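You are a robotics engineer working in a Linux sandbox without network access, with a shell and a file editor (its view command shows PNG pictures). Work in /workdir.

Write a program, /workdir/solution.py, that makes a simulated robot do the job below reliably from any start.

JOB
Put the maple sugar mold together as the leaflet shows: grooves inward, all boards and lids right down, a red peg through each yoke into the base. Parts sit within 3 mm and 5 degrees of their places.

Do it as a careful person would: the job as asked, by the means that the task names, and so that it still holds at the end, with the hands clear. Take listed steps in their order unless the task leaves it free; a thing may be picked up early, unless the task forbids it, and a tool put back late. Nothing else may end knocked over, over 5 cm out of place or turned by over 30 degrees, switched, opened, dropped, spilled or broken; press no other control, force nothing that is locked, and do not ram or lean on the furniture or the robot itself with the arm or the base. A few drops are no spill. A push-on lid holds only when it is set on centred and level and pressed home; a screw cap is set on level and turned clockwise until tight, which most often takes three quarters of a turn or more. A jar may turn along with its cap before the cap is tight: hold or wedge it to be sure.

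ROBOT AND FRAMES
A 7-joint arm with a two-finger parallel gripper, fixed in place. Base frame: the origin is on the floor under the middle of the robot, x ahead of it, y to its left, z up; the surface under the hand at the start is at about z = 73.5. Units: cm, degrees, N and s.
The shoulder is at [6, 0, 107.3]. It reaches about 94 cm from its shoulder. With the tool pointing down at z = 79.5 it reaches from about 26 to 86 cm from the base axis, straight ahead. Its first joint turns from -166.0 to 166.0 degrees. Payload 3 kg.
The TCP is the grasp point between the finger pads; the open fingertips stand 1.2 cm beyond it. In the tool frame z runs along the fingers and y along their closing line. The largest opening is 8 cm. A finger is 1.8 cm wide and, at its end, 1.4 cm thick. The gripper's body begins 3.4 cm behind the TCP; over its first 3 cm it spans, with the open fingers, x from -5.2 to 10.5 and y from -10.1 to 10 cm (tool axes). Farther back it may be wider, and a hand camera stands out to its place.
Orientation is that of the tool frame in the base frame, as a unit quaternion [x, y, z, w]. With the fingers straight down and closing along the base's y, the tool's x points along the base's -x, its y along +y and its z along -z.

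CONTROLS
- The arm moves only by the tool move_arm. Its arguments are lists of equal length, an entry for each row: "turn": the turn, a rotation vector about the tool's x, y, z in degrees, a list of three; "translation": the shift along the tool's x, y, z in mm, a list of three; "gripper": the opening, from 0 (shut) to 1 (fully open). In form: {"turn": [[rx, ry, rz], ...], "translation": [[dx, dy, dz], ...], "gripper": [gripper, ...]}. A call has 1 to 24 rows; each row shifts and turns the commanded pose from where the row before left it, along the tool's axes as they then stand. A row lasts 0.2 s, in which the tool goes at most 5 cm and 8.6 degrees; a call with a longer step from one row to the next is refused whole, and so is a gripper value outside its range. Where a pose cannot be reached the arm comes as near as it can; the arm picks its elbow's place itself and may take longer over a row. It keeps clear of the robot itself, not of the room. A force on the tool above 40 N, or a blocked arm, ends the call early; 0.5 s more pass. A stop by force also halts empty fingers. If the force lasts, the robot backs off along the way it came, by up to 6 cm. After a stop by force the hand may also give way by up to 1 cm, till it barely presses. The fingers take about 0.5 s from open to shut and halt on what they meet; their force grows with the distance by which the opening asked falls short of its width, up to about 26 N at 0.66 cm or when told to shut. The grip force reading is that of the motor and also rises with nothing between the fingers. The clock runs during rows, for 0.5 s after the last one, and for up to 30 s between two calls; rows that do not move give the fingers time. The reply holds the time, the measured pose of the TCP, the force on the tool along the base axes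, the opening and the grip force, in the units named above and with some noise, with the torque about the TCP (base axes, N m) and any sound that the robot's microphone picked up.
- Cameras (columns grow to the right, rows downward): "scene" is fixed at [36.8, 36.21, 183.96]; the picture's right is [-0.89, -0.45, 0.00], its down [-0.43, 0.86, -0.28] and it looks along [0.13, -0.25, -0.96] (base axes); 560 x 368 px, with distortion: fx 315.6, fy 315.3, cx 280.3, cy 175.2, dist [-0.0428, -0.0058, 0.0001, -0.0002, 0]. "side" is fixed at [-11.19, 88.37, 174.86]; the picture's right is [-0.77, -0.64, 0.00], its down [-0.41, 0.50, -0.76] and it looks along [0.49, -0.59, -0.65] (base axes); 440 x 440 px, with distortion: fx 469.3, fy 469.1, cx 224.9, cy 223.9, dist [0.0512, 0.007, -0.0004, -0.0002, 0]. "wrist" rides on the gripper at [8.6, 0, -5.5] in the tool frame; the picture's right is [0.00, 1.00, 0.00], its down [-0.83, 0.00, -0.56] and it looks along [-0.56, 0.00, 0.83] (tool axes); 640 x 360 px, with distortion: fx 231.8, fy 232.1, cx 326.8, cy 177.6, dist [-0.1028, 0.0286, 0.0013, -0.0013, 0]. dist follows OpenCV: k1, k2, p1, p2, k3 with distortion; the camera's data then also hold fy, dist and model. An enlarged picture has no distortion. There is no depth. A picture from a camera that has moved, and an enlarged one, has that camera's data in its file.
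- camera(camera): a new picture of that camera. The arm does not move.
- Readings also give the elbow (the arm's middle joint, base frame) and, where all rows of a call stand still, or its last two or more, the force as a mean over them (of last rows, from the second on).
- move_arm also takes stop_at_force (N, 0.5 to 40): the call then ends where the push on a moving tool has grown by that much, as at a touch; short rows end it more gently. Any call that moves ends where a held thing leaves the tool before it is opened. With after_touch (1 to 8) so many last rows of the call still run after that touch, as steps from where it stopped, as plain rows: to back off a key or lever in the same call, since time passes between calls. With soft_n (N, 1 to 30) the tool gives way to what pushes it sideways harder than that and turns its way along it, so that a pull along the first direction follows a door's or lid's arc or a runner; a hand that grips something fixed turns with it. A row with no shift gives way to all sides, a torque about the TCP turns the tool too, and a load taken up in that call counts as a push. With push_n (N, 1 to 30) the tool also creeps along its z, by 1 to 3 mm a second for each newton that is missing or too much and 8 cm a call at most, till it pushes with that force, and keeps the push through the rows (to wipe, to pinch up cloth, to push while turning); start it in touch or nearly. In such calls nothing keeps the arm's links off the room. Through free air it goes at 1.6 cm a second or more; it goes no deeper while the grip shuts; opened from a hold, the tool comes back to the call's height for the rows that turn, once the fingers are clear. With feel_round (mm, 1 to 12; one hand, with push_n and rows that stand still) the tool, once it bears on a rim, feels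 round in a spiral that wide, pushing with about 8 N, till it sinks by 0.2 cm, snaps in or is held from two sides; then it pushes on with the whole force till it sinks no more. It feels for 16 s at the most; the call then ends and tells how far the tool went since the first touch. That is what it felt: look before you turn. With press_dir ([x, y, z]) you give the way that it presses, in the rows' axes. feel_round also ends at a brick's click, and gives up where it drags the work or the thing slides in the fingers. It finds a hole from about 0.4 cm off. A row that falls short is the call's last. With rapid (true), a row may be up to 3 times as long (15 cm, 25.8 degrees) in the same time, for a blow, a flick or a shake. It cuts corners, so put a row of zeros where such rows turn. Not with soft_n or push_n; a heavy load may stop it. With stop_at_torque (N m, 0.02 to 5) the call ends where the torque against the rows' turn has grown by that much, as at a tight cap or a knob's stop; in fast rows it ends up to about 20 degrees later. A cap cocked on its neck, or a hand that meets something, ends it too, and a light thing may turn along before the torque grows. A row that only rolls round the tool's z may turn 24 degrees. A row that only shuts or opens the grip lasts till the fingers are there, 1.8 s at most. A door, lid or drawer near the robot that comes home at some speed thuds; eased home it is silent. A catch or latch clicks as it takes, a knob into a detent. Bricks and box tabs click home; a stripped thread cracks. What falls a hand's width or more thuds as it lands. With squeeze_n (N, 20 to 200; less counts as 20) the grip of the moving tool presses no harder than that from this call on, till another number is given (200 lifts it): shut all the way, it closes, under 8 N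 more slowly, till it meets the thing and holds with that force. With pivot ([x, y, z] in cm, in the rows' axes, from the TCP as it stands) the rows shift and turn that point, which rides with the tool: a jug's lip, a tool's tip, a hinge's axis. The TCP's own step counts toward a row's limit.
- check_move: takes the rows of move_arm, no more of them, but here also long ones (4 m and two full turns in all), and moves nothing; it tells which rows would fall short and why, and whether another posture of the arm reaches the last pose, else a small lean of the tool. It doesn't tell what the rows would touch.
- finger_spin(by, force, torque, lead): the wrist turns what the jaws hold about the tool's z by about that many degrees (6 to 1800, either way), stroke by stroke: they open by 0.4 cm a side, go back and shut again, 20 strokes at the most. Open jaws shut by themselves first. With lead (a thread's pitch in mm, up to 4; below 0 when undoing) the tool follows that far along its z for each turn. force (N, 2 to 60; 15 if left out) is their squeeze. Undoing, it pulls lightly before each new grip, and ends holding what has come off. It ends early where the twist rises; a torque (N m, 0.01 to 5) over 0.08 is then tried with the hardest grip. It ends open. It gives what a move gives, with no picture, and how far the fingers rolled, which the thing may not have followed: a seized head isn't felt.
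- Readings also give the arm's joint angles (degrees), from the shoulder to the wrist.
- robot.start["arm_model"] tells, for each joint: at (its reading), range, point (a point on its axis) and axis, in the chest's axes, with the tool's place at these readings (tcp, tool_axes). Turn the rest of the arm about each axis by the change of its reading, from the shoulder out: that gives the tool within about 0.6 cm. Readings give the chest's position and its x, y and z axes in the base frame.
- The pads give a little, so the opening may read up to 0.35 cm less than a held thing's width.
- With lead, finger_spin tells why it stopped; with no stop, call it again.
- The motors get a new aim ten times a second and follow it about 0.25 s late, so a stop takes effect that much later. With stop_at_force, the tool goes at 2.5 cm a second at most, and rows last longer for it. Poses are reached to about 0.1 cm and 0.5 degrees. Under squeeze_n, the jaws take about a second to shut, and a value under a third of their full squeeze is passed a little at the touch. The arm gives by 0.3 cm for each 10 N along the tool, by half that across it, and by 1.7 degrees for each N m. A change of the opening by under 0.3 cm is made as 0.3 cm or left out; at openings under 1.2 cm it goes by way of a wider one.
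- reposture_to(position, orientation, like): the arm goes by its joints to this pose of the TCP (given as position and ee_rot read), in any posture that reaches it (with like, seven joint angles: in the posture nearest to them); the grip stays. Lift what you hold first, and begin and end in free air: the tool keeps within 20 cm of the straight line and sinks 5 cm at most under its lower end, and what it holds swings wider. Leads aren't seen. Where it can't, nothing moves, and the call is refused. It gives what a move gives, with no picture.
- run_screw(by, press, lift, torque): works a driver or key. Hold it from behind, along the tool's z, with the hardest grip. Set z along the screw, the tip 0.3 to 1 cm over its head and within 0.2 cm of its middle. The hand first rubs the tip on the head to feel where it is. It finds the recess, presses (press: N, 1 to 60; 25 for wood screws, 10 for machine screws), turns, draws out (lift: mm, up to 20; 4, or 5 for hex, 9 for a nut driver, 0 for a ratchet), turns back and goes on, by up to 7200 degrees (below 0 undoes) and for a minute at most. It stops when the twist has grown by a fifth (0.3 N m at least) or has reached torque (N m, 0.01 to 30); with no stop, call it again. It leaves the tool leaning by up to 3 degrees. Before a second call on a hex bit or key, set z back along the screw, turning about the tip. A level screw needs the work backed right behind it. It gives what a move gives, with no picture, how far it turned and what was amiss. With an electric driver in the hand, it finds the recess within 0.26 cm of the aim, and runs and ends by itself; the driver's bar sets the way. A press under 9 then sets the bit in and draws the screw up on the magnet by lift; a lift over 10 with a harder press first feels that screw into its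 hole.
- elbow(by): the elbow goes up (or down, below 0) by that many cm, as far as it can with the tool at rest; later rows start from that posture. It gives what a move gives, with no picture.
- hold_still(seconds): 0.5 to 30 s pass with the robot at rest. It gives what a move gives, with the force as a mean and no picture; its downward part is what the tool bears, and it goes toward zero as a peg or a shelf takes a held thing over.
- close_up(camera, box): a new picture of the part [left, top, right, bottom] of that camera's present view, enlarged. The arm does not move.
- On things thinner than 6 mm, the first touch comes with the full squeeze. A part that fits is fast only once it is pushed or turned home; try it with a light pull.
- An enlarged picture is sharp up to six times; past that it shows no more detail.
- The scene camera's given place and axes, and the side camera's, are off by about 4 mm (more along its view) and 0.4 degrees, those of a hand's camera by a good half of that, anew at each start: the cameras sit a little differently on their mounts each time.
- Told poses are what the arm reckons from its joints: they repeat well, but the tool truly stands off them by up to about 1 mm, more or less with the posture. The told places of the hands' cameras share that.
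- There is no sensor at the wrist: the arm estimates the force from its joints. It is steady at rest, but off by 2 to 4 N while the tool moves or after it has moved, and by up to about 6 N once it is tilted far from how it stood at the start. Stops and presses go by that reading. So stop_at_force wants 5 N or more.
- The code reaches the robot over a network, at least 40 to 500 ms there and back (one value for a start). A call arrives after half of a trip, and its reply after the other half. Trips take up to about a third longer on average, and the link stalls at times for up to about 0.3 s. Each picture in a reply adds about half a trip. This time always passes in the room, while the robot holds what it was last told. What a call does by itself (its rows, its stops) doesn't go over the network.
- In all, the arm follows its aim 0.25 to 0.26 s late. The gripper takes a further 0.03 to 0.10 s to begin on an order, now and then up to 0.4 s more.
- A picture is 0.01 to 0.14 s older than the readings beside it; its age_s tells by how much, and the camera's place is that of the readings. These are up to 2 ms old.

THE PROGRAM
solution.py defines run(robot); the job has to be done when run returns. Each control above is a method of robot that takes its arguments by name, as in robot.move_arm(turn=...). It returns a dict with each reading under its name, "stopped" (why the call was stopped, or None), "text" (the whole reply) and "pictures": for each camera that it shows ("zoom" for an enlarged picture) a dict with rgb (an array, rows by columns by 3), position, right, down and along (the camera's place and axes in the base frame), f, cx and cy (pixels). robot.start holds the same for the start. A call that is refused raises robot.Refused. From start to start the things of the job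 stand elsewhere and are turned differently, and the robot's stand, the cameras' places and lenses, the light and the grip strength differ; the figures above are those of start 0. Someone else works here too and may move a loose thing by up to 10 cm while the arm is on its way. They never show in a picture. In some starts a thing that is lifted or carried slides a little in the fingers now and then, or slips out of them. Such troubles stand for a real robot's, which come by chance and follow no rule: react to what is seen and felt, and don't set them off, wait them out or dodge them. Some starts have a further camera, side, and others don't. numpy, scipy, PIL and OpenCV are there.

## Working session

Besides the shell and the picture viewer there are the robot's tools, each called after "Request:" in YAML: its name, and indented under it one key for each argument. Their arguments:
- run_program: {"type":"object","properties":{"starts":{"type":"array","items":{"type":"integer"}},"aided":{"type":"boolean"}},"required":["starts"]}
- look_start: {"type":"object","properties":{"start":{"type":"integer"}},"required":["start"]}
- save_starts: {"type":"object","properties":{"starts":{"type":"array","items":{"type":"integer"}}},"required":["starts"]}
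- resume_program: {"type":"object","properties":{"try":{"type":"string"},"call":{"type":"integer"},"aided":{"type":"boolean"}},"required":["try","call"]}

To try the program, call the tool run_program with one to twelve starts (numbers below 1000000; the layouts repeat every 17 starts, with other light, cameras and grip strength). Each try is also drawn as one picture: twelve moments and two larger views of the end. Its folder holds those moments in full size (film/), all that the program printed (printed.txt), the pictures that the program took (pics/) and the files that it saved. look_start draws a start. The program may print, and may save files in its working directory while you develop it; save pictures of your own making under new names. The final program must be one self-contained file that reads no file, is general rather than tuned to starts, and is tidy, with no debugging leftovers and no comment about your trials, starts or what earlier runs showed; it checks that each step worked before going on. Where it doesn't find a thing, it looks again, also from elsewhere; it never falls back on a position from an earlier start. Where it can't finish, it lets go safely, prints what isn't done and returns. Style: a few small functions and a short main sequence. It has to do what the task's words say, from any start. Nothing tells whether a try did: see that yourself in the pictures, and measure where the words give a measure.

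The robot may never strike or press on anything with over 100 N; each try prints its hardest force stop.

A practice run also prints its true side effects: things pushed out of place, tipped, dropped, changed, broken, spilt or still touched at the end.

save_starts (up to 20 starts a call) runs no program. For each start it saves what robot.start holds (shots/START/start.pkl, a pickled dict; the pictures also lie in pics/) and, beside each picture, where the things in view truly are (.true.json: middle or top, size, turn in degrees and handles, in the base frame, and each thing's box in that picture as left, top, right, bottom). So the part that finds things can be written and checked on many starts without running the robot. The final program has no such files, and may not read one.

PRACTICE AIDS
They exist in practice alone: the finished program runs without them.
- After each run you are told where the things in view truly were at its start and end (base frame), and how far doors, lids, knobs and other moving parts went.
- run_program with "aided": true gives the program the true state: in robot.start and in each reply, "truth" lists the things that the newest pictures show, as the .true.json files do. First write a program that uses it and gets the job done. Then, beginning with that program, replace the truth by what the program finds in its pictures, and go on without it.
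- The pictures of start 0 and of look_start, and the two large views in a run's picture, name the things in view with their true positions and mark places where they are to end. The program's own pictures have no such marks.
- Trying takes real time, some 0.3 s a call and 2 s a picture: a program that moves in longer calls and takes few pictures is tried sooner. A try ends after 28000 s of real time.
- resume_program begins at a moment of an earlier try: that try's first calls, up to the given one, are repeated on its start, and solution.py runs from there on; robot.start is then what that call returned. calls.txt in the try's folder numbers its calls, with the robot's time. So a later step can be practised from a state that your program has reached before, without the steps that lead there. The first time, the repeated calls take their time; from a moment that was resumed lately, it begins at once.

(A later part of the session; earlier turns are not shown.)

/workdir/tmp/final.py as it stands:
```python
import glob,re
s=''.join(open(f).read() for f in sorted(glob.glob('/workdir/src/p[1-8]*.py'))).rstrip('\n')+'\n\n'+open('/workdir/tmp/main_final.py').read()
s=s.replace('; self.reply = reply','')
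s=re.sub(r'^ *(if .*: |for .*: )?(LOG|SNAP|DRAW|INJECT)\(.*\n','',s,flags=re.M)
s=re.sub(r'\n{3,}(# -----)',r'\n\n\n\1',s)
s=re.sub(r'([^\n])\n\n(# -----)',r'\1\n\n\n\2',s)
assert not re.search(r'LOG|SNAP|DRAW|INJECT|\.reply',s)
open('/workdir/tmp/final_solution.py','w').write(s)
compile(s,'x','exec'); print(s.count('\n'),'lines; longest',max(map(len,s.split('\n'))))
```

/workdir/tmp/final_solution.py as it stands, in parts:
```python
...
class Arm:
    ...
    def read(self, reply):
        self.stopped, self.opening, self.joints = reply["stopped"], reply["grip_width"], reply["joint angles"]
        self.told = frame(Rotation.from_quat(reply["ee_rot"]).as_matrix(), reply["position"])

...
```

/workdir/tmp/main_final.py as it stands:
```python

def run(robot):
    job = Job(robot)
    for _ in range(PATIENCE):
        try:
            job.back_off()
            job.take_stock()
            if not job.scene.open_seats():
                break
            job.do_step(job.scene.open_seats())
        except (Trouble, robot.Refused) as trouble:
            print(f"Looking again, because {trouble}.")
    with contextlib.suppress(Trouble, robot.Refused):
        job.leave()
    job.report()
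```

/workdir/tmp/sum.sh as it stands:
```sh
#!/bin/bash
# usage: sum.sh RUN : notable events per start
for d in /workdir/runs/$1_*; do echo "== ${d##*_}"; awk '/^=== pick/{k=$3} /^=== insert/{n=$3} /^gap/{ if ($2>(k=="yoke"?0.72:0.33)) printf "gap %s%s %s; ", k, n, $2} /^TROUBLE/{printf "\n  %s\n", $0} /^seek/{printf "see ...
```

Request:
run_program:
  starts: [206,207,208,209,210,211]

```text
start 206: the program ran to its end; ended at 1013 s after 587 calls; force stops 0; side effects: none; picture: runs/032_start206/film.png
truly, at the start (base frame, cm): sugar mold base middle [62.2, 18.8, 74.7], turned -159.0 degrees; grooved side board middle [74.4, 55.3, 76.9], turned -69.0 degrees; grooved side board middle [69.3, 53.4, 76.9], turned 111.0 degrees; cross board middle [51.6, 52.1, 76.5], turned -90.0 degrees; cross board middle [51.6, 47.9, 76.5], turned -90.0 degrees; cross board middle [51.6, 43.7, 76.5], turned -90.0 degrees; cross board middle [51.6, 39.5, 76.5], turned -90.0 degrees; cross board middle [51.6, 35.3, 76.5], turned -90.0 degrees; dark yoke middle [49.3, -5.3, 75.1], turned -77.0 degrees; red peg middle [52.2, -24.3, 78.4], turned -60.0 degrees; dark yoke middle [49.6, -12.9, 75.1], turned -119.0 degrees; red peg middle [56.5, -21.7, 78.4], turned -60.0 degrees; press lid middle [69.1, 0.6, 75.3], turned -91.0 degrees; press lid middle [67.7, -7.7, 75.3], turned -115.0 degrees; press lid middle [79.5, -8.5, 75.3], turned -81.0 degrees; press lid middle [74.4, -18.1, 75.3], turned 81.0 degrees
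truly, at the end (base frame, cm): sugar mold base middle [61.9, 18.7, 74.7], turned -158.0 degrees; grooved side board middle [63.0, 15.7, 77.9], turned -158.0 degrees; grooved side board middle [60.7, 21.6, 77.9], turned 22.0 degrees; cross board middle [71.5, 22.5, 78.3], turned -158.0 degrees; cross board middle [57.0, 16.8, 78.3], turned -159.0 degrees; cross board middle [52.1, 14.9, 78.3], turned 21.0 degrees; cross board middle [61.8, 18.7, 78.3], turned 21.0 degrees; cross board middle [66.6, 20.6, 78.3], turned 21.0 degrees; dark yoke middle [50.3, 14.1, 79.7], turned 21.0 degrees; red peg middle [50.3, 14.0, 79.1], turned -39.0 degrees; dark yoke middle [73.3, 23.2, 79.7], turned 21.0 degrees; red peg middle [73.3, 23.2, 79.1], turned -21.0 degrees; press lid middle [59.5, 17.6, 81.7], turned -159.0 degrees; press lid middle [54.6, 15.8, 81.7], turned -162.0 degrees; press lid middle [69.1, 21.5, 81.7], turned 21.0 degrees; press lid middle [64.3, 19.5, 81.7], turned -159.0 degrees
832 14 the lid fell out of the fingers
888 14 the lid fell out of the fingers
done 15 [] 1012.7

start 207: the program ran to its end; ended at 829 s after 533 calls; force stops 0; side effects: none; picture: runs/032_start207/film.png
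truly, at the start (base frame, cm): sugar mold base middle [53.9, -26.1, 74.7], turned 126.0 degrees; grooved side board middle [84.5, -16.2, 76.9], turned -137.0 degrees; grooved side board middle [80.7, -12.2, 76.9], turned 43.0 degrees; cross board middle [69.2, 5.3, 76.5], turned -142.0 degrees; cross board middle [65.9, 2.7, 76.5], turned -142.0 degrees; cross board middle [62.6, 0.1, 76.5], turned -142.0 degrees; cross board middle [59.3, -2.5, 76.5], turned -142.0 degrees; cross board middle [56.0, -5.1, 76.5], turned -142.0 degrees; dark yoke middle [29.3, -27.8, 75.1], turned 128.0 degrees; red peg middle [20.4, -44.9, 78.4], turned -116.0 degrees; dark yoke middle [25.0, -36.9, 75.1], turned -146.0 degrees; red peg middle [24.9, -47.0, 78.4], turned -116.0 degrees; press lid middle [38.8, -37.1, 75.3], turned -161.0 degrees; press lid middle [38.5, -51.6, 75.3], turned -130.0 degrees; press lid middle [47.9, -49.8, 75.3], turned -153.0 degrees; press lid middle [50.1, -60.7, 75.3], turned 0.0 degrees
truly, at the end (base frame, cm): sugar mold base middle [54.0, -26.3, 74.7], turned 127.0 degrees; grooved side board middle [51.4, -28.1, 77.9], turned 127.0 degrees; grooved side board middle [56.5, -24.4, 77.9], turned -53.0 degrees; cross board middle [50.9, -22.0, 78.3], turned 126.0 degrees; cross board middle [54.0, -26.2, 78.3], turned 126.0 degrees; cross board middle [57.1, -30.4, 78.3], turned 126.0 degrees; cross board middle [60.2, -34.6, 78.3], turned 126.0 degrees; cross board middle [47.8, -17.9, 78.3], turned 126.0 degrees; dark yoke middle [46.5, -16.3, 79.7], turned 127.0 degrees; red peg middle [46.5, -16.3, 79.1], turned -83.0 degrees; dark yoke middle [61.3, -36.2, 79.7], turned -53.0 degrees; red peg middle [61.3, -36.2, 79.1], turned -84.0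 degrees; press lid middle [49.3, -20.1, 81.7], turned -54.0 degrees; press lid middle [52.4, -24.1, 81.7], turned -54.0 degrees; press lid middle [55.5, -28.4, 81.7], turned -54.0 degrees; press lid middle [58.5, -32.6, 81.7], turned -53.0 degrees
done 15 [] 828.5

start 208: the program ran to its end; ended at 846 s after 521 calls; force stops 0; side effects: none; picture: runs/032_start208/film.png
truly, at the start (base frame, cm): sugar mold base middle [56.1, 22.1, 74.7], turned 32.0 degrees; grooved side board middle [70.5, 56.6, 76.9], turned -78.0 degrees; grooved side board middle [65.2, 55.5, 76.9], turned 102.0 degrees; cross board middle [54.8, 59.1, 76.5], turned -97.0 degrees; cross board middle [54.3, 54.9, 76.5], turned -97.0 degrees; cross board middle [53.8, 50.7, 76.5], turned -97.0 degrees; cross board middle [53.3, 46.5, 76.5], turned -97.0 degrees; cross board middle [52.8, 42.4, 76.5], turned -97.0 degrees; dark yoke middle [46.3, 3.3, 75.1], turned -107.0 degrees; red peg middle [46.5, -20.6, 78.4], turned -99.0 degrees; dark yoke middle [48.0, -6.6, 75.1], turned -158.0 degrees; red peg middle [51.4, -21.5, 78.4], turned -99.0 degrees; press lid middle [62.4, -2.4, 75.3], turned -102.0 degrees; press lid middle [58.8, -11.5, 75.3], turned -109.0 degrees; press lid middle [71.3, -2.0, 75.3], turned -84.0 degrees; press lid middle [77.1, -11.3, 75.3], turned -117.0 degrees
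truly, at the end (base frame, cm): sugar mold base middle [56.0, 22.1, 74.7], turned 32.0 degrees; grooved side board middle [57.6, 19.4, 77.9], turned -148.0 degrees; grooved side board middle [54.3, 24.8, 77.9], turned 32.0 degrees; cross board middle [64.7, 27.6, 78.3], turned -148.0 degrees; cross board middle [60.3, 24.9, 78.3], turned -148.0 degrees; cross board middle [55.9, 22.1, 78.3], turned -148.0 degrees; cross board middle [51.5, 19.4, 78.3], turned -148.0 degrees; cross board middle [47.0, 16.6, 78.3], turned -148.0 degrees; dark yoke middle [45.4, 15.5, 79.7], turned -148.0 degrees; red peg middle [45.4, 15.5, 79.1], turned -58.0 degrees; dark yoke middle [66.4, 28.5, 79.7], turned -148.0 degrees; red peg middle [66.5, 28.6, 79.1], turned -13.0 degrees; press lid middle [58.1, 23.6, 81.7], turned -149.0 degrees; press lid middle [62.5, 26.3, 81.7], turned -148.0 degrees; press lid middle [49.3, 18.0, 81.7], turned 33.0 degrees; press lid middle [53.7, 20.8, 81.7], turned -148.0 degrees
done 15 [] 846.1

start 209: the program ran to its end; ended at 884 s after 521 calls; force stops 0; side effects: none; picture: runs/032_start209/film.png
truly, at the start (base frame, cm): sugar mold base middle [55.8, -33.0, 74.7], turned -124.0 degrees; grooved side board middle [86.8, -16.5, 76.9], turned -134.0 degrees; grooved side board middle [83.0, -12.7, 76.9], turned 46.0 degrees; cross board middle [66.7, 5.1, 76.5], turned -123.0 degrees; cross board middle [64.4, 1.6, 76.5], turned -123.0 degrees; cross board middle [62.2, -1.9, 76.5], turned -123.0 degrees; cross board middle [59.9, -5.4, 76.5], turned -123.0 degrees; cross board middle [57.6, -9.0, 76.5], turned -123.0 degrees; dark yoke middle [35.2, -32.3, 75.1], turned 159.0 degrees; red peg middle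 [25.1, -63.7, 78.4], turned -96.0 degrees; dark yoke middle [23.6, -43.2, 75.1], turned -122.0 degrees; red peg middle [30.1, -64.2, 78.4], turned -96.0 degrees; press lid middle [39.7, -47.8, 75.3], turned -128.0 degrees; press lid middle [34.8, -56.3, 75.3], turned -142.0 degrees; press lid middle [46.2, -54.6, 75.3], turned -135.0 degrees; press lid middle [50.8, -69.1, 75.3], turned -143.0 degrees
truly, at the end (base frame, cm): sugar mold base middle [55.7, -33.2, 74.7], turned -124.0 degrees; grooved side board middle [58.3, -35.0, 77.9], turned -124.0 degrees; grooved side board middle [53.0, -31.4, 77.9], turned 56.0 degrees; cross board middle [61.5, -24.6, 78.3], turned -124.0 degrees; cross board middle [58.6, -29.0, 78.3], turned -124.0 degrees; cross board middle [55.7, -33.2, 78.3], turned -125.0 degrees; cross board middle [52.8, -37.6, 78.3], turned -125.0 degrees; cross board middle [50.0, -41.8, 78.3], turned -124.0 degrees; dark yoke middle [62.5, -23.0, 79.7], turned 56.0 degrees; red peg middle [48.7, -43.5, 79.1], turned -94.0 degrees; dark yoke middle [48.7, -43.5, 79.7], turned -124.0 degrees; red peg middle [62.6, -23.0, 79.1], turned -63.0 degrees; press lid middle [60.0, -26.8, 81.7], turned -125.0 degrees; press lid middle [51.3, -39.7, 81.7], turned -124.0 degrees; press lid middle [57.1, -31.0, 81.7], turned -124.0 degrees; press lid middle [54.2, -35.5, 81.7], turned -124.0 degrees
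done 15 [] 884.0

start 210: the program ran to its end; ended at 936 s after 520 calls; force stops 0; side effects: none; picture: runs/032_start210/film.png
truly, at the start (base frame, cm): sugar mold base middle [62.1, 11.0, 74.7], turned 16.0 degrees; grooved side board middle [74.9, 43.9, 76.9], turned -95.0 degrees; grooved side board middle [69.5, 44.4, 76.9], turned 85.0 degrees; cross board middle [51.0, 42.1, 76.5], turned -94.0 degrees; cross board middle [50.7, 38.0, 76.5], turned -94.0 degrees; cross board middle [50.4, 33.8, 76.5], turned -94.0 degrees; cross board middle [50.2, 29.6, 76.5], turned -94.0 degrees; cross board middle [49.9, 25.4, 76.5], turned -94.0 degrees; dark yoke middle [49.2, -11.2, 75.1], turned 102.0 degrees; red peg middle [62.5, -33.2, 78.4], turned -72.0 degrees; dark yoke middle [53.2, -19.7, 75.1], turned -95.0 degrees; red peg middle [67.2, -31.6, 78.4], turned -72.0 degrees; press lid middle [63.1, -10.7, 75.3], turned -69.0 degrees; press lid middle [67.1, -22.6, 75.3], turned -97.0 degrees; press lid middle [81.9, -10.7, 75.3], turned -68.0 degrees; press lid middle [79.7, -20.9, 75.3], turned -114.0 degrees
truly, at the end (base frame, cm): sugar mold base middle [61.8, 10.9, 74.7], turned 16.0 degrees; grooved side board middle [62.6, 7.9, 77.9], turned -165.0 degrees; grooved side board middle [60.9, 13.9, 77.9], turned 15.0 degrees; cross board middle [56.8, 9.6, 78.3], turned -164.0 degrees; cross board middle [51.7, 8.1, 78.3], turned 16.0 degrees; cross board middle [61.8, 11.0, 78.3], turned 16.0 degrees; cross board middle [66.8, 12.3, 78.3], turned 15.0 degrees; cross board middle [71.7, 13.7, 78.3], turned 15.0 degrees; dark yoke middle [49.8, 7.6, 79.7], turned -164.0 degrees; red peg middle [73.7, 14.2, 79.1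], turned -45.0 degrees; dark yoke middle [73.7, 14.1, 79.7], turned 16.0 degrees; red peg middle [49.8, 7.5, 79.1], turned -74.0 degrees; press lid middle [69.3, 12.9, 81.7], turned 15.0 degrees; press lid middle [59.3, 10.2, 81.7], turned 15.0 degrees; press lid middle [64.3, 11.6, 81.7], turned 15.0 degrees; press lid middle [54.2, 8.7, 81.7], turned -165.0 degrees
done 15 [] 935.6

start 211: the program ran to its end; ended at 835 s after 513 calls; force stops 0; side effects: none; picture: runs/032_start211/film.png
truly, at the start (base frame, cm): sugar mold base middle [73.2, 12.5, 74.7], turned -91.0 degrees; grooved side board middle [81.0, 47.9, 76.9], turned -84.0 degrees; grooved side board middle [75.6, 47.3, 76.9], turned 96.0 degrees; cross board middle [60.7, 52.5, 76.5], turned -85.0 degrees; cross board middle [61.1, 48.3, 76.5], turned -85.0 degrees; cross board middle [61.4, 44.1, 76.5], turned -85.0 degrees; cross board middle [61.8, 39.9, 76.5], turned -85.0 degrees; cross board middle [62.1, 35.8, 76.5], turned -85.0 degrees; dark yoke middle [56.6, 0.4, 75.1], turned -83.0 degrees; red peg middle [63.0, -31.4, 78.4], turned -67.0 degrees; dark yoke middle [57.8, -19.4, 75.1], turned -80.0 degrees; red peg middle [67.6, -29.4, 78.4], turned -67.0 degrees; press lid middle [65.7, -9.4, 75.3], turned -123.0 degrees; press lid middle [72.1, -21.4, 75.3], turned -91.0 degrees; press lid middle [76.4, -10.8, 75.3], turned 70.0 degrees; press lid middle [90.3, -18.7, 75.3], turned -74.0 degrees
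truly, at the end (base frame, cm): sugar mold base middle [73.2, 12.3, 74.7], turned -91.0 degrees; grooved side board middle [76.4, 12.2, 77.9], turned -90.0 degrees; grooved side board middle [70.1, 12.3, 77.9], turned 89.0 degrees; cross board middle [73.3, 22.7, 78.3], turned -90.0 degrees; cross board middle [73.3, 17.5, 78.3], turned -91.0 degrees; cross board middle [73.2, 12.3, 78.3], turned -91.0 degrees; cross board middle [73.2, 7.1, 78.3], turned -91.0 degrees; cross board middle [73.2, 1.9, 78.3], turned -91.0 degrees; dark yoke middle [73.3, 24.6, 79.7], turned -91.0 degrees; red peg middle [73.1, -0.2, 79.1], turned -31.0 degrees; dark yoke middle [73.1, -0.2, 79.7], turned -91.0 degrees; red peg middle [73.3, 24.6, 79.1], turned -29.0 degrees; press lid middle [73.4, 20.1, 81.7], turned -91.0 degrees; press lid middle [73.1, 4.5, 81.7], turned -91.0 degrees; press lid middle [73.4, 14.9, 81.7], turned 89.0 degrees; press lid middle [73.1, 9.6, 81.7], turned -91.0 degrees
done 15 [] 834.6
```

```bash
cd /workdir; bash tmp/sum.sh 032; awk '/^=== pick lid/{p=1} p' runs/032_start206/log.txt | grep -v "^settle\|^  part\|^confirm [sclp][^i]" | cut -c1-160 | head -70
```

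```text
== start206

  TROUBLE the lid fell out of the fingers 832.10

  TROUBLE the lid fell out of the fingers 888.20

== start207

== start208

== start209

== start210

== start211
gap peg9 1.09; 
=== pick lid [ 67.48 -7.71 73.5 -0. 0. -26.16] grip [ 0. 0. 3. 0. -0. 90.] 0.00 1.80 4.20 [70.99 0. -0. ] 701.70
untangle [-50.8, 52.3, 79.0, 113.3, -51.1, 65.5, -73.5]
confirm lid 0.81 209 [ 0.15 0.01 0.08 -0.03 -0. 0.66] #48
grip 1.72 31.60 [0.5, 1.2, -1.7]
=== insert 11 719.80
hold 0.55 184 [-0.07 0.06 -0.16 0.12 -0.29 0.01] 1.72 #49
confirm base 0.86 803 [ 0.08 -0.05 -0.01 -0. -0.04 -0.1 ] #50
part 1 0.93 91 [-0.05 -0.01 -0. 0.39 -0. -0.06]
part 0 0.87 110 [ 0.03 -0.03 0. -0.15 0. 0.04]
part 5 1.00 55 [-0. -0.01 0. 0.02 0.01 0.09]
part 6 0.87 80 [-0.04 0.02 -0. -0.27 0.01 0.22]
part 2 0.57 73 [ 0.03 -0.04 0. 0.2 0.02 -0.22]
enter [[24.0, 21.5, 5.2], [-23.8, -20.7, 5.1]] [2.8, 1.1, 2.1]
STOP stopped in row 5: the force on the tool change [1.5, 0.9, 1.5] [54.64, 15.65, 82.91] 739.50
gap 0.15 [[23.9, 21.5, 1.5], [-23.9, -20.7, 1.5]] [1.5, 0.9, 1.5] [-0.06, 0.24, 0.09]
confirm base 0.91 1112 [-0.03 0.01 -0.04 -0.04 0.03 0.02] #51
sits 11 0.88 210 [ 0. -0.04 0.07 -0.79 0.4 -3.68] 0.31 #51
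=== pick lid [ 79.26 -8.6 73.5 -0. -0. -170.82] grip [ 0. 0. 3. 0. -0. 180.] 0.00 1.80 4.20 [15.88 0. -0. ] 744.30
confirm lid 0.79 202 [ 0.19 0.06 0.09 0. 0. -0.46] #52
grip 1.72 32.30 [0.5, 2.2, -0.6]
=== insert 14 757.20
hold 0.57 130 [-0.01 0.04 -0.15 -0.03 0.27 0.05] 1.72 #53
confirm base 0.67 1108 [-0.12 0.04 0.03 0.14 -0.02 0.03] #54
part 1 0.95 90 [-0.12 -0.02 -0.01 0.12 -0.01 -0.05]
part 0 0.89 130 [ 0.02 -0.03 0.01 -0.05 0. -0.01]
part 5 0.93 48 [-0.1 -0.04 -0. -0.04 -0.11 -0.32]
part 6 1.00 47 [-0.1 -0.06 -0. 0.36 -0.11 0.31]
part 4 0.55 104 [ 0.03 0.01 0.01 0.38 0.06 -0.6 ]
part 3 0.89 46 [ 0.04 0.02 0.01 -0.1 0.1 -0.72]
enter [[23.9, 21.0, 4.8], [-24.0, -21.0, 4.8]] [0.7, 0.2, -0.5]
STOP stopped in row 5: the force on the tool change [-0.1, 0.8, 1.7] [69.12, 21.45, 82.87] 774.50
gap 0.07 [[23.7, 21.3, 0.7], [-24.2, -20.8, 0.8]] [-0.1, 0.8, 1.7] [-0.1, -0.05, 0.12]
confirm base 0.68 1332 [ 0. -0. 0.03 -0.06 0.13 -0. ] #55
sits 14 0.96 202 [ 0.01 -0.08 0.09 -0.27 0.01 -0.33] 0.14 #55
=== pick lid [ 68.92 0.51 73.5 0. 0. 179.41] grip [ 0. 0. 3. -0. -0. -90.] -0.00 1.80 4.20 [88.94 0. -0. ] 779.20
confirm lid 0.76 209 [ 0.08 0.03 0.1 -0.03 0.01 -0.02] #56
grip 1.72 32.30 [-0.2, 0.1, 0.3]
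=== insert 12 790.60
hold 0.54 183 [-0.03 0.04 -0.15 0.04 -0.44 -0.12] 1.72 #57
confirm base 0.68 822 [ 0.09 -0.08 0.01 -0.18 0.2 -0.17] #58
part 1 0.87 85 [-0.09 -0. -0. 0.2 -0.01 -0.03]
part 0 0.89 104 [ 0.03 -0.01 -0. 0.03 0. 0.02]
part 4 0.64 33 [-0. -0.04 0. 0.02 0. 0.03]
part 3 0.65 38 [ 0.01 -0.04 0. 0.24 -0.01 -0.34]
part 2 0.77 75 [ 0.04 0.01 -0. -0.33 0.03 -0.74]
enter [[24.3, 20.6, 4.3], [-23.8, -21.3, 4.3]] [-1.0, 0.9, -0.4]
STOP stopped in row 5: the force on the tool change [-0.5, 0.9, 2.1] [59.59, 17.6, 82.94] 807.40
gap -0.00 [[24.1, 20.4, 0.0], [-24.0, -21.5, -0.0]] [-0.5, 0.9, 2.1] [0.04, 0.07, 0.09]
confirm base 0.63 1014 [-0.05 0.02 -0.01 -0.08 0. 0.05] #59
sits 12 0.94 176 [-0.04 -0.06 0.02 -0.64 0.31 -0.95] 0.15 #59
=== pick lid [ 74.16 -18.15 73.5 0. 0. 171.35] grip [ 0. 0. 3. 0. -0. 180.] 0.00 1.80 4.20 [ 6.26 0. -0. ] 812.10
confirm lid 0.66 202 [ 0.25 0.02 0.09 -0.01 0. 0.05] #60
grip 1.72 31.40 [-1.0, 0.7, 1.0]
=== insert 13 830.00
STOP stopped in row 8: the held thing left the tool [-0.8, 0.7, -0.3] [73.37, -14.3, 87.93] 832.10
TROUBLE the lid fell out of the fingers 832.10
confirm base 0.87 5559 [-0.04 -0.02 0.04 -0.02 -0.1 0.14]
confirm side board rack 0.88 1390 [-0.07 -0.11 0.08 -0.12 0.05 -0.01]
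find lid [] 0.82 [ 74.47 -15.86 73.73 -0.04 -0.07 21.46]
snap 10 survey
snap 11 inspect
confirm base 0.83 2114 [0.05 0.03 0.1 0.12 0.25 0.03]
sits 14 0.75 473 [ 0.04 -0.07 0.02 -0.65 0.01 -0.28] 0.12 #61
sits 12 0.86 443 [-0.04 -0.06 0.03 -0.1 0.33 -1.1 ] 0.16 #61
sits 11 0.81 426 [-0.01 -0.04 0.02 0.25 0.58 -3.73] 0.30 #61
sits 10 0.87 104 [-0.05 -0.03 0.01 -0.6 -0.43 -0.01] 0.09 #61
sits 9 0.79 113 [ 0.01 0.03 0.03 0.55 -0.93 -0.02] 0.11 #61
=== pick lid [ 74.47 -15.86 73.5 0. -0. 21.46] grip [ 0. 0. 3. 0. -0. 0.] 0.00 1.80 4.20 [34.51 0. -0. ] 873.30
confirm lid 0.68 202 [ 0.24 -0.01 0.07 -0. 0.01 -0.44] #62
grip 1.72 32.20 [1.3, 0.6, -0.9]
```

Request:
run_program:
  starts: [212,213,214,215,216,217]

```text
start 212: the program ran to its end; ended at 827 s after 514 calls; force stops 0; side effects: none; picture: runs/033_start212/film.png
truly, at the start (base frame, cm): sugar mold base middle [35.5, 49.8, 74.7], turned 90.0 degrees; grooved side board middle [22.8, 81.5, 76.9], turned -37.0 degrees; grooved side board middle [19.5, 77.2, 76.9], turned 143.0 degrees; cross board middle [7.1, 71.8, 76.5], turned -70.0 degrees; cross board middle [8.6, 67.9, 76.5], turned -70.0 degrees; cross board middle [10.0, 63.9, 76.5], turned -70.0 degrees; cross board middle [11.4, 60.0, 76.5], turned -70.0 degrees; cross board middle [12.9, 56.0, 76.5], turned -70.0 degrees; dark yoke middle [43.3, 26.8, 75.1], turned 112.0 degrees; red peg middle [68.0, 27.5, 78.4], turned -77.0 degrees; dark yoke middle [47.8, 20.3, 75.1], turned -63.0 degrees; red peg middle [72.9, 28.6, 78.4], turned -77.0 degrees; press lid middle [53.5, 37.0, 75.3], turned -33.0 degrees; press lid middle [61.5, 34.3, 75.3], turned -54.0 degrees; press lid middle [66.8, 48.3, 75.3], turned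 -59.0 degrees; press lid middle [73.9, 39.7, 75.3], turned -40.0 degrees
truly, at the end (base frame, cm): sugar mold base middle [35.5, 49.6, 74.7], turned 89.0 degrees; grooved side board middle [38.7, 49.5, 77.9], turned -91.0 degrees; grooved side board middle [32.3, 49.6, 77.9], turned 89.0 degrees; cross board middle [35.6, 59.9, 78.3], turned -90.0 degrees; cross board middle [35.5, 54.7, 78.3], turned -90.0 degrees; cross board middle [35.4, 49.6, 78.3], turned -90.0 degrees; cross board middle [35.4, 44.3, 78.3], turned -90.0 degrees; cross board middle [35.4, 39.1, 78.3], turned -91.0 degrees; dark yoke middle [35.4, 37.2, 79.7], turned -91.0 degrees; red peg middle [35.4, 37.1, 79.1], turned -90.0 degrees; dark yoke middle [35.7, 61.9, 79.7], turned 90.0 degrees; red peg middle [35.7, 61.9, 79.1], turned 30.0 degrees; press lid middle [35.5, 52.2, 81.7], turned -91.0 degrees; press lid middle [35.5, 47.0, 81.7], turned -91.0 degrees; press lid middle [35.5, 41.8, 81.7], turned -91.0 degrees; press lid middle [35.6, 57.4, 81.7], turned -91.0 degrees
done 15 [] 826.7

start 213: the program ran to its end; ended at 952 s after 564 calls; force stops 0; side effects: none; picture: runs/033_start213/film.png
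truly, at the start (base frame, cm): sugar mold base middle [64.8, 16.8, 74.7], turned -81.0 degrees; grooved side board middle [69.4, 52.1, 76.9], turned -108.0 degrees; grooved side board middle [64.3, 53.8, 76.9], turned 72.0 degrees; cross board middle [48.6, 60.2, 76.5], turned -88.0 degrees; cross board middle [48.7, 56.0, 76.5], turned -88.0 degrees; cross board middle [48.9, 51.8, 76.5], turned -88.0 degrees; cross board middle [49.0, 47.6, 76.5], turned -88.0 degrees; cross board middle [49.2, 43.4, 76.5], turned -88.0 degrees; dark yoke middle [49.1, 5.6, 75.1], turned -160.0 degrees; red peg middle [44.3, -23.5, 78.4], turned -103.0 degrees; dark yoke middle [45.4, -6.9, 75.1], turned -42.0 degrees; red peg middle [49.2, -24.6, 78.4], turned -103.0 degrees; press lid middle [62.9, -6.8, 75.3], turned -96.0 degrees; press lid middle [63.8, -16.9, 75.3], turned -79.0 degrees; press lid middle [71.0, -5.5, 75.3], turned -90.0 degrees; press lid middle [72.7, -19.6, 75.3], turned 70.0 degrees
truly, at the end (base frame, cm): sugar mold base middle [64.7, 16.8, 74.7], turned -81.0 degrees; grooved side board middle [67.9, 17.3, 77.9], turned -81.0 degrees; grooved side board middle [61.6, 16.4, 77.9], turned 99.0 degrees; cross board middle [66.4, 6.6, 78.3], turned 97.0 degrees; cross board middle [65.6, 11.7, 78.3], turned 97.0 degrees; cross board middle [64.8, 16.9, 78.3], turned 97.0 degrees; cross board middle [63.3, 27.1, 78.3], turned 97.0 degrees; cross board middle [64.0, 22.0, 78.3], turned -83.0 degrees; dark yoke middle [66.6, 4.6, 79.7], turned 98.0 degrees; red peg middle [66.6, 4.5, 79.1], turned -51.0 degrees; dark yoke middle [62.9, 29.1, 79.7], turned -82.0 degrees; red peg middle [62.9, 29.1, 79.1], turned 7.0 degrees; press lid middle [64.4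, 19.5, 81.7], turned -82.0 degrees; press lid middle [66.0, 9.2, 81.7], turned -82.0 degrees; press lid middle [65.1, 14.3, 81.7], turned 99.0 degrees; press lid middle [63.6, 24.6, 81.7], turned 98.0 degrees
done 15 [] 951.8

start 214: the program ran to its end; ended at 969 s after 559 calls; force stops 0; side effects: none; picture: runs/033_start214/film.png
truly, at the start (base frame, cm): sugar mold base middle [61.3, 13.2, 74.7], turned -155.0 degrees; grooved side board middle [72.3, 42.5, 76.9], turned -91.0 degrees; grooved side board middle [66.9, 42.6, 76.9], turned 89.0 degrees; cross board middle [57.8, 52.9, 76.5], turned -109.0 degrees; cross board middle [56.5, 48.9, 76.5], turned -109.0 degrees; cross board middle [55.1, 44.9, 76.5], turned -109.0 degrees; cross board middle [53.8, 40.9, 76.5], turned -109.0 degrees; cross board middle [52.5, 36.9, 76.5], turned -109.0 degrees; dark yoke middle [50.2, -4.8, 75.1], turned -82.0 degrees; red peg middle [65.5, -22.6, 78.4], turned -122.0 degrees; dark yoke middle [51.8, -16.9, 75.1], turned -122.0 degrees; red peg middle [69.8, -25.2, 78.4], turned -122.0 degrees; press lid middle [67.7, -6.7, 75.3], turned -76.0 degrees; press lid middle [63.3, -14.7, 75.3], turned -88.0 degrees; press lid middle [84.7, -5.9, 75.3], turned -90.0 degrees; press lid middle [80.2, -14.5, 75.3], turned -70.0 degrees
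truly, at the end (base frame, cm): sugar mold base middle [61.2, 13.1, 74.7], turned -155.0 degrees; grooved side board middle [62.5, 10.2, 77.9], turned -155.0 degrees; grooved side board middle [59.8, 15.9, 77.9], turned 25.0 degrees; cross board middle [70.6, 17.6, 78.3], turned -155.0 degrees; cross board middle [65.8, 15.3, 78.3], turned -155.0 degrees; cross board middle [61.1, 13.1, 78.3], turned -155.0 degrees; cross board middle [56.4, 11.0, 78.3], turned -155.0 degrees; cross board middle [51.7, 8.7, 78.3], turned -155.0 degrees; dark yoke middle [49.8, 7.9, 79.7], turned 25.0 degrees; red peg middle [49.9, 7.9, 79.1], turned -144.0 degrees; dark yoke middle [72.3, 18.3, 79.7], turned 25.0 degrees; red peg middle [72.4, 18.3, 79.1], turned -53.0 degrees; press lid middle [68.3, 16.3, 81.7], turned 25.0 degrees; press lid middle [63.5, 14.2, 81.7], turned 25.0 degrees; press lid middle [54.1, 9.8, 81.7], turned -155.0 degrees; press lid middle [58.7, 11.9, 81.7], turned -155.0 degrees
434 7 the yoke fell out of the fingers
752 11 the lid fell out of the fingers
done 15 [] 968.9

start 215: the program ran to its end; ended at 986 s after 580 calls; force stops 0; side effects: none; picture: runs/033_start215/film.png
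truly, at the start (base frame, cm): sugar mold base middle [32.5, 39.4, 74.7], turned -144.0 degrees; grooved side board middle [16.4, 74.1, 76.9], turned -18.0 degrees; grooved side board middle [14.7, 69.0, 76.9], turned 162.0 degrees; cross board middle [0.8, 56.1, 76.5], turned -30.0 degrees; cross board middle [4.4, 54.0, 76.5], turned -30.0 degrees; cross board middle [8.0, 51.9, 76.5], turned -30.0 degrees; cross board middle [11.6, 49.8, 76.5], turned -30.0 degrees; cross board middle [15.3, 47.6, 76.5], turned -30.0 degrees; dark yoke middle [43.8, 17.2, 75.1], turned 129.0 degrees; red peg middle [56.7, 1.2, 78.4], turned -74.0 degrees; dark yoke middle [48.2, 6.0, 75.1], turned 90.0 degrees; red peg middle [61.5, 2.5, 78.4], turned -74.0 degrees; press lid middle [49.0, 35.9, 75.3], turned -61.0 degrees; press lid middle [55.9, 20.6, 75.3], turned -124.0 degrees; press lid middle [63.2, 30.1, 75.3], turned -73.0 degrees; press lid middle [75.6, 40.8, 75.3], turned -123.0 degrees
truly, at the end (base frame, cm): sugar mold base middle [32.4, 39.4, 74.7], turned -144.0 degrees; grooved side board middle [34.3, 36.9, 77.9], turned -144.0 degrees; grooved side board middle [30.5, 42.0, 77.9], turned 36.0 degrees; cross board middle [23.9, 33.3, 78.3], turned 36.0 degrees; cross board middle [28.2, 36.5, 78.3], turned 36.0 degrees; cross board middle [32.4, 39.5, 78.3], turned 36.0 degrees; cross board middle [40.8, 45.6, 78.3], turned 36.0 degrees; cross board middle [36.6, 42.6, 78.3], turned 36.0 degrees; dark yoke middle [22.3, 32.1, 79.7], turned -144.0 degrees; red peg middle [42.4, 46.6, 79.1], turned 5.0 degrees; dark yoke middle [42.4, 46.6, 79.7], turned -144.0 degrees; red peg middle [22.3, 32.1, 79.1], turned -24.0 degrees; press lid middle [30.3,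 37.9, 81.7], turned -144.0 degrees; press lid middle [38.7, 44.0, 81.7], turned -144.0 degrees; press lid middle [34.5, 41.0, 81.7], turned 36.0 degrees; press lid middle [26.1, 34.9, 81.7], turned 36.0 degrees
845 14 the grip on the lid failed
done 15 [] 986.2

start 216: the program ran to its end; ended at 849 s after 515 calls; force stops 0; side effects: none; picture: runs/033_start216/film.png
truly, at the start (base frame, cm): sugar mold base middle [57.4, 7.6, 74.7], turned -94.0 degrees; grooved side board middle [70.4, 42.3, 76.9], turned -96.0 degrees; grooved side board middle [65.0, 42.9, 76.9], turned 84.0 degrees; cross board middle [49.4, 48.8, 76.5], turned -66.0 degrees; cross board middle [51.1, 45.0, 76.5], turned -66.0 degrees; cross board middle [52.8, 41.2, 76.5], turned -66.0 degrees; cross board middle [54.5, 37.3, 76.5], turned -66.0 degrees; cross board middle [56.2, 33.5, 76.5], turned -66.0 degrees; dark yoke middle [44.8, -2.1, 75.1], turned -146.0 degrees; red peg middle [47.1, -33.4, 78.4], turned -123.0 degrees; dark yoke middle [48.1, -25.5, 75.1], turned -59.0 degrees; red peg middle [51.3, -36.1, 78.4], turned -123.0 degrees; press lid middle [53.2, -14.4, 75.3], turned -67.0 degrees; press lid middle [60.1, -23.6, 75.3], turned 173.0 degrees; press lid middle [70.4, -9.3, 75.3], turned -91.0 degrees; press lid middle [71.1, -20.4, 75.3], turned -113.0 degrees
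truly, at the end (base frame, cm): sugar mold base middle [57.3, 7.7, 74.7], turned -94.0 degrees; grooved side board middle [60.4, 7.4, 77.9], turned -94.0 degrees; grooved side board middle [54.1, 7.9, 77.9], turned 86.0 degrees; cross board middle [58.1, 18.1, 78.3], turned -94.0 degrees; cross board middle [57.8, 12.9, 78.3], turned -94.0 degrees; cross board middle [57.4, 7.7, 78.3], turned -94.0 degrees; cross board middle [56.9, 2.5, 78.3], turned -93.0 degrees; cross board middle [56.5, -2.7, 78.3], turned -93.0 degrees; dark yoke middle [58.1, 20.0, 79.7], turned 86.0 degrees; red peg middle [58.2, 19.9, 79.1], turned -35.0 degrees; dark yoke middle [56.3, -4.8, 79.7], turned -94.0 degrees; red peg middle [56.3, -4.8, 79.1], turned -64.0 degrees; press lid middle [57.1, 5.0, 81.7], turned -94.0 degrees; press lid middle [57.9, 15.5, 81.7], turned -94.0 degrees; press lid middle [56.6, -0.2, 81.7], turned -94.0 degrees; press lid middle [57.5, 10.3, 81.7], turned -94.0 degrees
done 15 [] 848.7

start 217: the program ran to its end; ended at 1188 s after 559 calls; force stops 0; side effects: none; picture: runs/033_start217/film.png
truly, at the start (base frame, cm): sugar mold base middle [62.5, 6.5, 74.7], turned 24.0 degrees; grooved side board middle [70.9, 42.1, 76.9], turned -87.0 degrees; grooved side board middle [65.5, 41.8, 76.9], turned 93.0 degrees; cross board middle [51.7, 54.1, 76.5], turned -88.0 degrees; cross board middle [51.8, 49.9, 76.5], turned -88.0 degrees; cross board middle [52.0, 45.8, 76.5], turned -88.0 degrees; cross board middle [52.1, 41.6, 76.5], turned -88.0 degrees; cross board middle [52.2, 37.4, 76.5], turned -88.0 degrees; dark yoke middle [51.9, -10.3, 75.1], turned 95.0 degrees; red peg middle [56.9, -26.2, 78.4], turned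 -91.0 degrees; dark yoke middle [48.9, -19.1, 75.1], turned -111.0 degrees; red peg middle [61.9, -26.3, 78.4], turned -91.0 degrees; press lid middle [68.1, -9.9, 75.3], turned -100.0 degrees; press lid middle [62.9, -18.6, 75.3], turned 62.0 degrees; press lid middle [76.3, -11.0, 75.3], turned -90.0 degrees; press lid middle [73.2, -23.2, 75.3], turned -81.0 degrees
truly, at the end (base frame, cm): sugar mold base middle [62.3, 6.4, 74.7], turned 24.0 degrees; grooved side board middle [63.6, 3.5, 77.9], turned -156.0 degrees; grooved side board middle [61.0, 9.3, 77.9], turned 24.0 degrees; cross board middle [62.2, 6.4, 78.3], turned -156.0 degrees; cross board middle [52.8, 2.2, 78.3], turned -156.0 degrees; cross board middle [57.5, 4.3, 78.3], turned 24.0 degrees; cross board middle [67.0, 8.6, 78.3], turned 24.0 degrees; cross board middle [71.7, 10.7, 78.3], turned 24.0 degrees; dark yoke middle [50.9, 1.3, 79.7], turned -156.0 degrees; red peg middle [73.6, 11.4, 79.1], turned -37.0 degrees; dark yoke middle [73.6, 11.4, 79.7], turned 24.0 degrees; red peg middle [50.9, 1.2, 79.1], turned -37.0 degrees; press lid middle [59.8, 5.2, 81.7], turned -156.0 degrees; press lid middle [55.1, 3.2, 81.7], turned 24.0 degrees; press lid middle [64.5, 7.4, 81.7], turned -156.0 degrees; press lid middle [69.4, 9.5, 81.7], turned 24.0 degrees
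1036 14 the grip on the lid failed
done 15 [] 1187.5
```

```bash
cd /workdir; bash tmp/sum.sh 033
```

```text
== start212

== start213
gap yoke7 0.75; gap yoke7 0.77; gap yoke7 0.78; gap yoke7 0.78; 
== start214

  TROUBLE the yoke fell out of the fingers 434.20
seek yoke 0.60; gap peg10 0.98; 
  TROUBLE the lid fell out of the fingers 752.00

== start215

  TROUBLE the grip on the lid failed 845.40

== start216

== start217

  TROUBLE the grip on the lid failed 1036.50
```

```bash
cd /workdir && awk '/^=== pick yoke/{p=1} /^=== pick peg/{p=0} p' runs/033_start213/log.txt | grep "^===\|^hold\|^wide\|^  part [01]\|^enter\|^gap\|^sits [78]\|^confirm base.*#" | cut -c1-150; grep -h "^sits [01] " runs/033_start213/log.txt; python3 - <<'E'
import glob,re,collections
for d in sorted(glob.glob('/workdir/runs/03[0-3]_*')):
    k=None;g=[]
    for l in open(d+'/log.txt'):
        if l.startswith('=== pick'): k=l.split()[2]
        if l.startswith('gap') and k=='yoke': g.append(l.split()[1]+'/'+l.split('] [')[1].split(',')[2].strip())
    print(d[-3:],g)
E
```

```text
=== pick yoke [ 49.12 5.6 73.5 0. -0. 109.29] grip [ 0. 0. 3.4 0. -0. 0. ] 0.00 1.60 4.00 [101.9 0. 0. ] 443.60
=== insert 8 456.50
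hold 0.96 162 [-0. -0.01 -0. 0.19 -0.1 -0.03] 1.52 #31
confirm base 0.73 894 [-0.03 -0. 0.08 -0.11 -0.23 -0.08] #32
enter [[39.2, -0.9, 23.0], [-38.8, -0.5, 22.7]] [1.9, 0.6, -0.5]
gap 0.63 [[39.7, -0.9, 6.7], [-38.3, -0.6, 5.9]] [0.8, 1.6, 3.7] [-0.14, 0.11, -0.17]
confirm base 0.82 1063 [ 0.03 -0.01 0. -0.06 -0.07 -0.07] #33
sits 8 0.94 188 [-0. -0. -0.12 0.22 0.12 -0.33] 0.14 #33
=== pick yoke [45.39 -6.92 73.5 0. 0. 47.15] grip [0. 0. 3.48 0. 8. 0. ] 0.00 1.60 4.00 [57.12 -6.72 4.34] 476.70
=== insert 7 489.40
hold 0.98 148 [ 0.03 -0.02 -0.02 -0.01 -0.68 0.27] 1.52 #35
confirm base 0.67 916 [ 0.03 0.03 -0.02 0.09 -0.01 0.11] #36
enter [[38.9, -0.1, 22.4], [-39.1, 0.1, 22.4]] [1.0, -0.3, 0.0]
gap 0.75 [[40.2, -0.0, 7.7], [-37.8, 0.1, 7.3]] [-0.3, -0.2, 2.8] [-0.2, 0.18, -0.04]
=== insert 7 512.00
hold 0.98 148 [ 0.01 -0. 0. 0.01 -0.3 -0.09] 1.52 #37
confirm base 0.68 913 [ 0.01 -0.03 -0.01 0.01 0. 0.04] #38
enter [[39.0, 0.1, 21.8], [-39.0, -0.1, 22.0]] [0.9, -0.8, -0.9]
gap 0.77 [[39.9, -0.3, 7.8], [-38.1, -0.4, 7.5]] [0.2, 0.3, 0.7] [-0.14, 0.14, 0.0]
=== insert 7 525.80
hold 0.97 148 [ 0. 0. -0.01 -0.03 -0.23 -0.1 ] 1.52 #39
confirm base 0.69 916 [ 0.03 0. -0.01 0.02 0.09 -0.06] #40
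enter [[38.9, -0.2, 22.9], [-39.1, -0.2, 23.1]] [1.1, -0.4, 0.0]
gap 0.78 [[40.3, 0.1, 8.0], [-37.7, 0.1, 7.6]] [0.7, -2.2, 5.2] [-0.07, 0.13, -0.1]
=== insert 7 543.80
hold 0.96 147 [ 0. 0. -0. -0.02 -0.18 -0.05] 1.52 #41
confirm base 0.66 908 [-0.01 0.02 -0.01 -0. 0.02 0.03] #42
enter [[38.6, -0.2, 22.6], [-39.4, -0.3, 22.6]] [2.1, 0.4, 0.5]
gap 0.78 [[39.2, -0.2, 7.9], [-38.8, -0.3, 7.6]] [1.4, -0.5, 6.6] [-0.24, 0.26, 0.06]
=== insert 7 558.20
hold 0.98 146 [ 0.01 0. -0.01 -0.03 -0.22 -0.06] 1.52 #43
confirm base 0.62 940 [-0.02 -0.01 -0. -0.13 -0.01 -0.03] #44
enter [[39.1, 0.1, 22.9], [-38.9, -0.1, 22.6]] [1.6, -0.2, 0.2]
gap 0.44 [[38.9, -0.2, 4.6], [-39.1, -0.3, 4.3]] [1.2, -0.6, 0.0] [-0.05, 0.13, 0.05]
confirm base 0.78 1148 [-0. -0.05 -0. 0.14 0.15 0.08] #45
sits 7 0.95 186 [ 0.02 0.07 -0.01 0.02 0.17 -0.8 ] 0.15 #45
sits 8 0.95 461 [-0.03 -0.01 -0.01 -0.22 -0.16 -0.3 ] 0.05 #46
sits 7 0.96 463 [ 0.01 0.11 -0.01 0.2 -0.23 -0.81] 0.19 #46
sits 0 0.88 194 [-0.08 -0.06 0.05 -0.6 -0.1 0.11] 0.14 #3
sits 1 0.99 193 [-0.15 -0.06 0.04 0.51 0. -0.21] 0.21 #7
sits 1 0.88 758 [-0.1 -0.07 0.01 -0.46 -0.13 -0.01] 0.14 #8
sits 0 0.82 748 [-0.09 -0.05 -0.02 -0.56 -0.02 0.1 ] 0.14 #8
sits 1 0.93 538 [-0.07 -0.07 0.01 -0.36 -0.05 -0.02] 0.12 #29
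sits 0 0.85 513 [-0.07 -0.02 -0.01 -0.12 -0.03 0.11] 0.09 #29
127 ['0.47/-0.8', '0.52/0.3']
129 ['0.40/-0.1', '0.48/1.1']
130 ['0.40/0.4', '0.48/2.5']
131 ['0.46/-0.8', '0.73/2.7', '0.76/4.7', '0.92/-1.0', '0.67/4.2']
132 ['0.73/5.0', '0.68/2.9', '0.51/-0.4']
133 ['0.73/3.7', '0.47/-1.7', '0.50/-1.0']
200 ['0.70/2.0', '0.47/1.4']
201 ['0.44/0.6', '0.71/1.4']
202 ['0.66/-0.5', '0.45/-1.6']
203 ['0.45/-0.6', '0.50/1.6']
204 ['0.47/-0.9', '0.50/0.1']
205 ['0.52/0.2', '0.43/-0.2']
206 ['0.49/-0.1', '0.45/0.4']
207 ['0.60/2.5', '0.49/0.8']
208 ['0.70/4.3', '0.52/1.0']
209 ['0.53/-0.2', '0.63/2.3']
210 ['0.56/0.4', '0.62/-0.2']
211 ['0.46/1.4', '0.51/1.5']
212 ['0.44/1.1', '0.49/2.7']
213 ['0.63/3.7', '0.75/2.8', '0.77/0.7', '0.78/5.2', '0.78/6.6', '0.44/0.0']
214 ['0.45/-0.5']
215 ['0.61/2.1', '0.68/5.9']
216 ['0.52/-0.1', '0.46/0.7']
217 ['0.72/4.8', '0.47/0.3', '0.55/0.6']
```

```bash
cd /workdir/tmp && cp -r ../src src_033 && python3 final.py && cat > lint.py <<'E'
import ast,collections,sys
src=open('/workdir/tmp/final_solution.py').read(); t=ast.parse(src)
loads=collections.Counter(n.id for n in ast.walk(t) if isinstance(n,ast.Name) and isinstance(n.ctx,ast.Load))
attrs=collections.Counter(n.attr for n in ast.walk(t) if isinstance(n,ast.Attribute) and isinstance(n.ctx,ast.Load))
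for n in ast.walk(t):
    if isinstance(n,(ast.FunctionDef,ast.ClassDef)) and not loads[n.name] and not attrs[n.name] and not n.name.startswith('__'): print('unused def',n.name)
    if isinstance(n,(ast.Import,ast.ImportFrom)):
        for a in n.names:
            if not loads[(a.asname or a.name).split('.')[0]]: print('unused import',a.name)
    if isinstance(n,ast.Attribute) and isinstance(n.ctx,ast.Store) and not attrs[n.attr]: print('unused attr',n.attr,n.lineno)
    if isinstance(n,ast.FunctionDef):
        l={x.id for x in ast.walk(n) if isinstance(x,ast.Name) and isinstance(x.ctx,ast.Load)}
        for x in ast.walk(n):
            if isinstance(x,ast.Name) and isinstance(x.ctx,ast.Store) and x.id not in l and x.id!='_': print('unused local',n.name,x.id,x.lineno)
        for a in n.args.args:
            if a.arg not in l and a.arg!='self': print('unused arg',n.name,a.arg)
        if n.end_lineno-n.lineno>26: print('long',n.name,n.end_lineno-n.lineno+1)
for n in t.body:
    if isinstance(n,ast.Assign):
        for x in ast.walk(n):
            if isinstance(x,ast.Name) and isinstance(x.ctx,ast.Store) and not loads[x.id]: print('unused global',x.id)
L=src.split('\n'); print('over120',sum(len(l)>120 for l in L)); 
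for i,l in enumerate(L):
    if len(l)>120: print(i+1,len(l),l.strip()[:60])
E
python3 lint.py
```

```text
1646 lines; longest 137
unused def run
over120 23
46 122 poses[..., :3, :3] = Rotation.from_rotvec(vectors.reshape(-1
170 123 edges = [(z * UP, side * UP, 0 * UP, 0 * UP, radius, colour)
276 125 FINGER = block(DARK, box(1.9, (0.06, 1.5), (-1.0, 1.15)), bo
394 122 places = np.arange(mid.shape[1]) - mid.shape[1] // 2 + (righ
531 121 colours[..., colour] = plausible * (0.7 * within(hue, hues[0
578 126 across = (flat[edge] * nx * nx + flat[edge + 1] * nx * ny + 
593 125 poses = turns(RANDOM.uniform(0, 360, (count, 1)) * UP) @ np.
615 126 buried = sum((shape.holds(apply(inv(place), inside), -0.1) f
749 121 for rise, berth in sorted(itertools.product(np.arange(0, 40,
751 123 best = min((self.snags(legs, obstacles) + 1e-3 * (rise + 2 *
822 121 normals = np.r_[RANDOM.choice(hull.equations[:, :3], 500, p=
823 121 rotations = turns(unit(np.cross(UP, normals) + 1e-6 * (1 - U
934 125 if not self.find(thing) and not (thing.parts and thing is no
971 121 for seat, (wanted, nominal) in enumerate(thing.kind.seats) i
1155 125 if abs(seen[0, 3]) < reach and 23 < slope < 58 and apart(SID
1167 128 for spin, (cost, width, grip) in itertools.product(PEG.same[
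1259 127 tool = posed(place, spin, 0, -outward) @ turn(y=lean) @ shif
1317 126 guesses = [(merit - norm(pose[:2, 3] - mishap) / 150, 6, pos
1323 137 around = np.r_[apply(pose, kind.shape.corners), place + spre
1364 124 self.locate(part, *[LOOSE * (1, 1, 1, 1, 1, kind is not PEG)
1420 131 load.pose = inv(view.tool) @ (near.steadied([0.05, 0.03, 0.0
1437 122 arm.settle(raised(pose, 1.5) @ inv(arm.load.pose), apply(arm
1463 121 fit = Fit([view], part.kind.shape, base.pose @ BASE.seats[se
```

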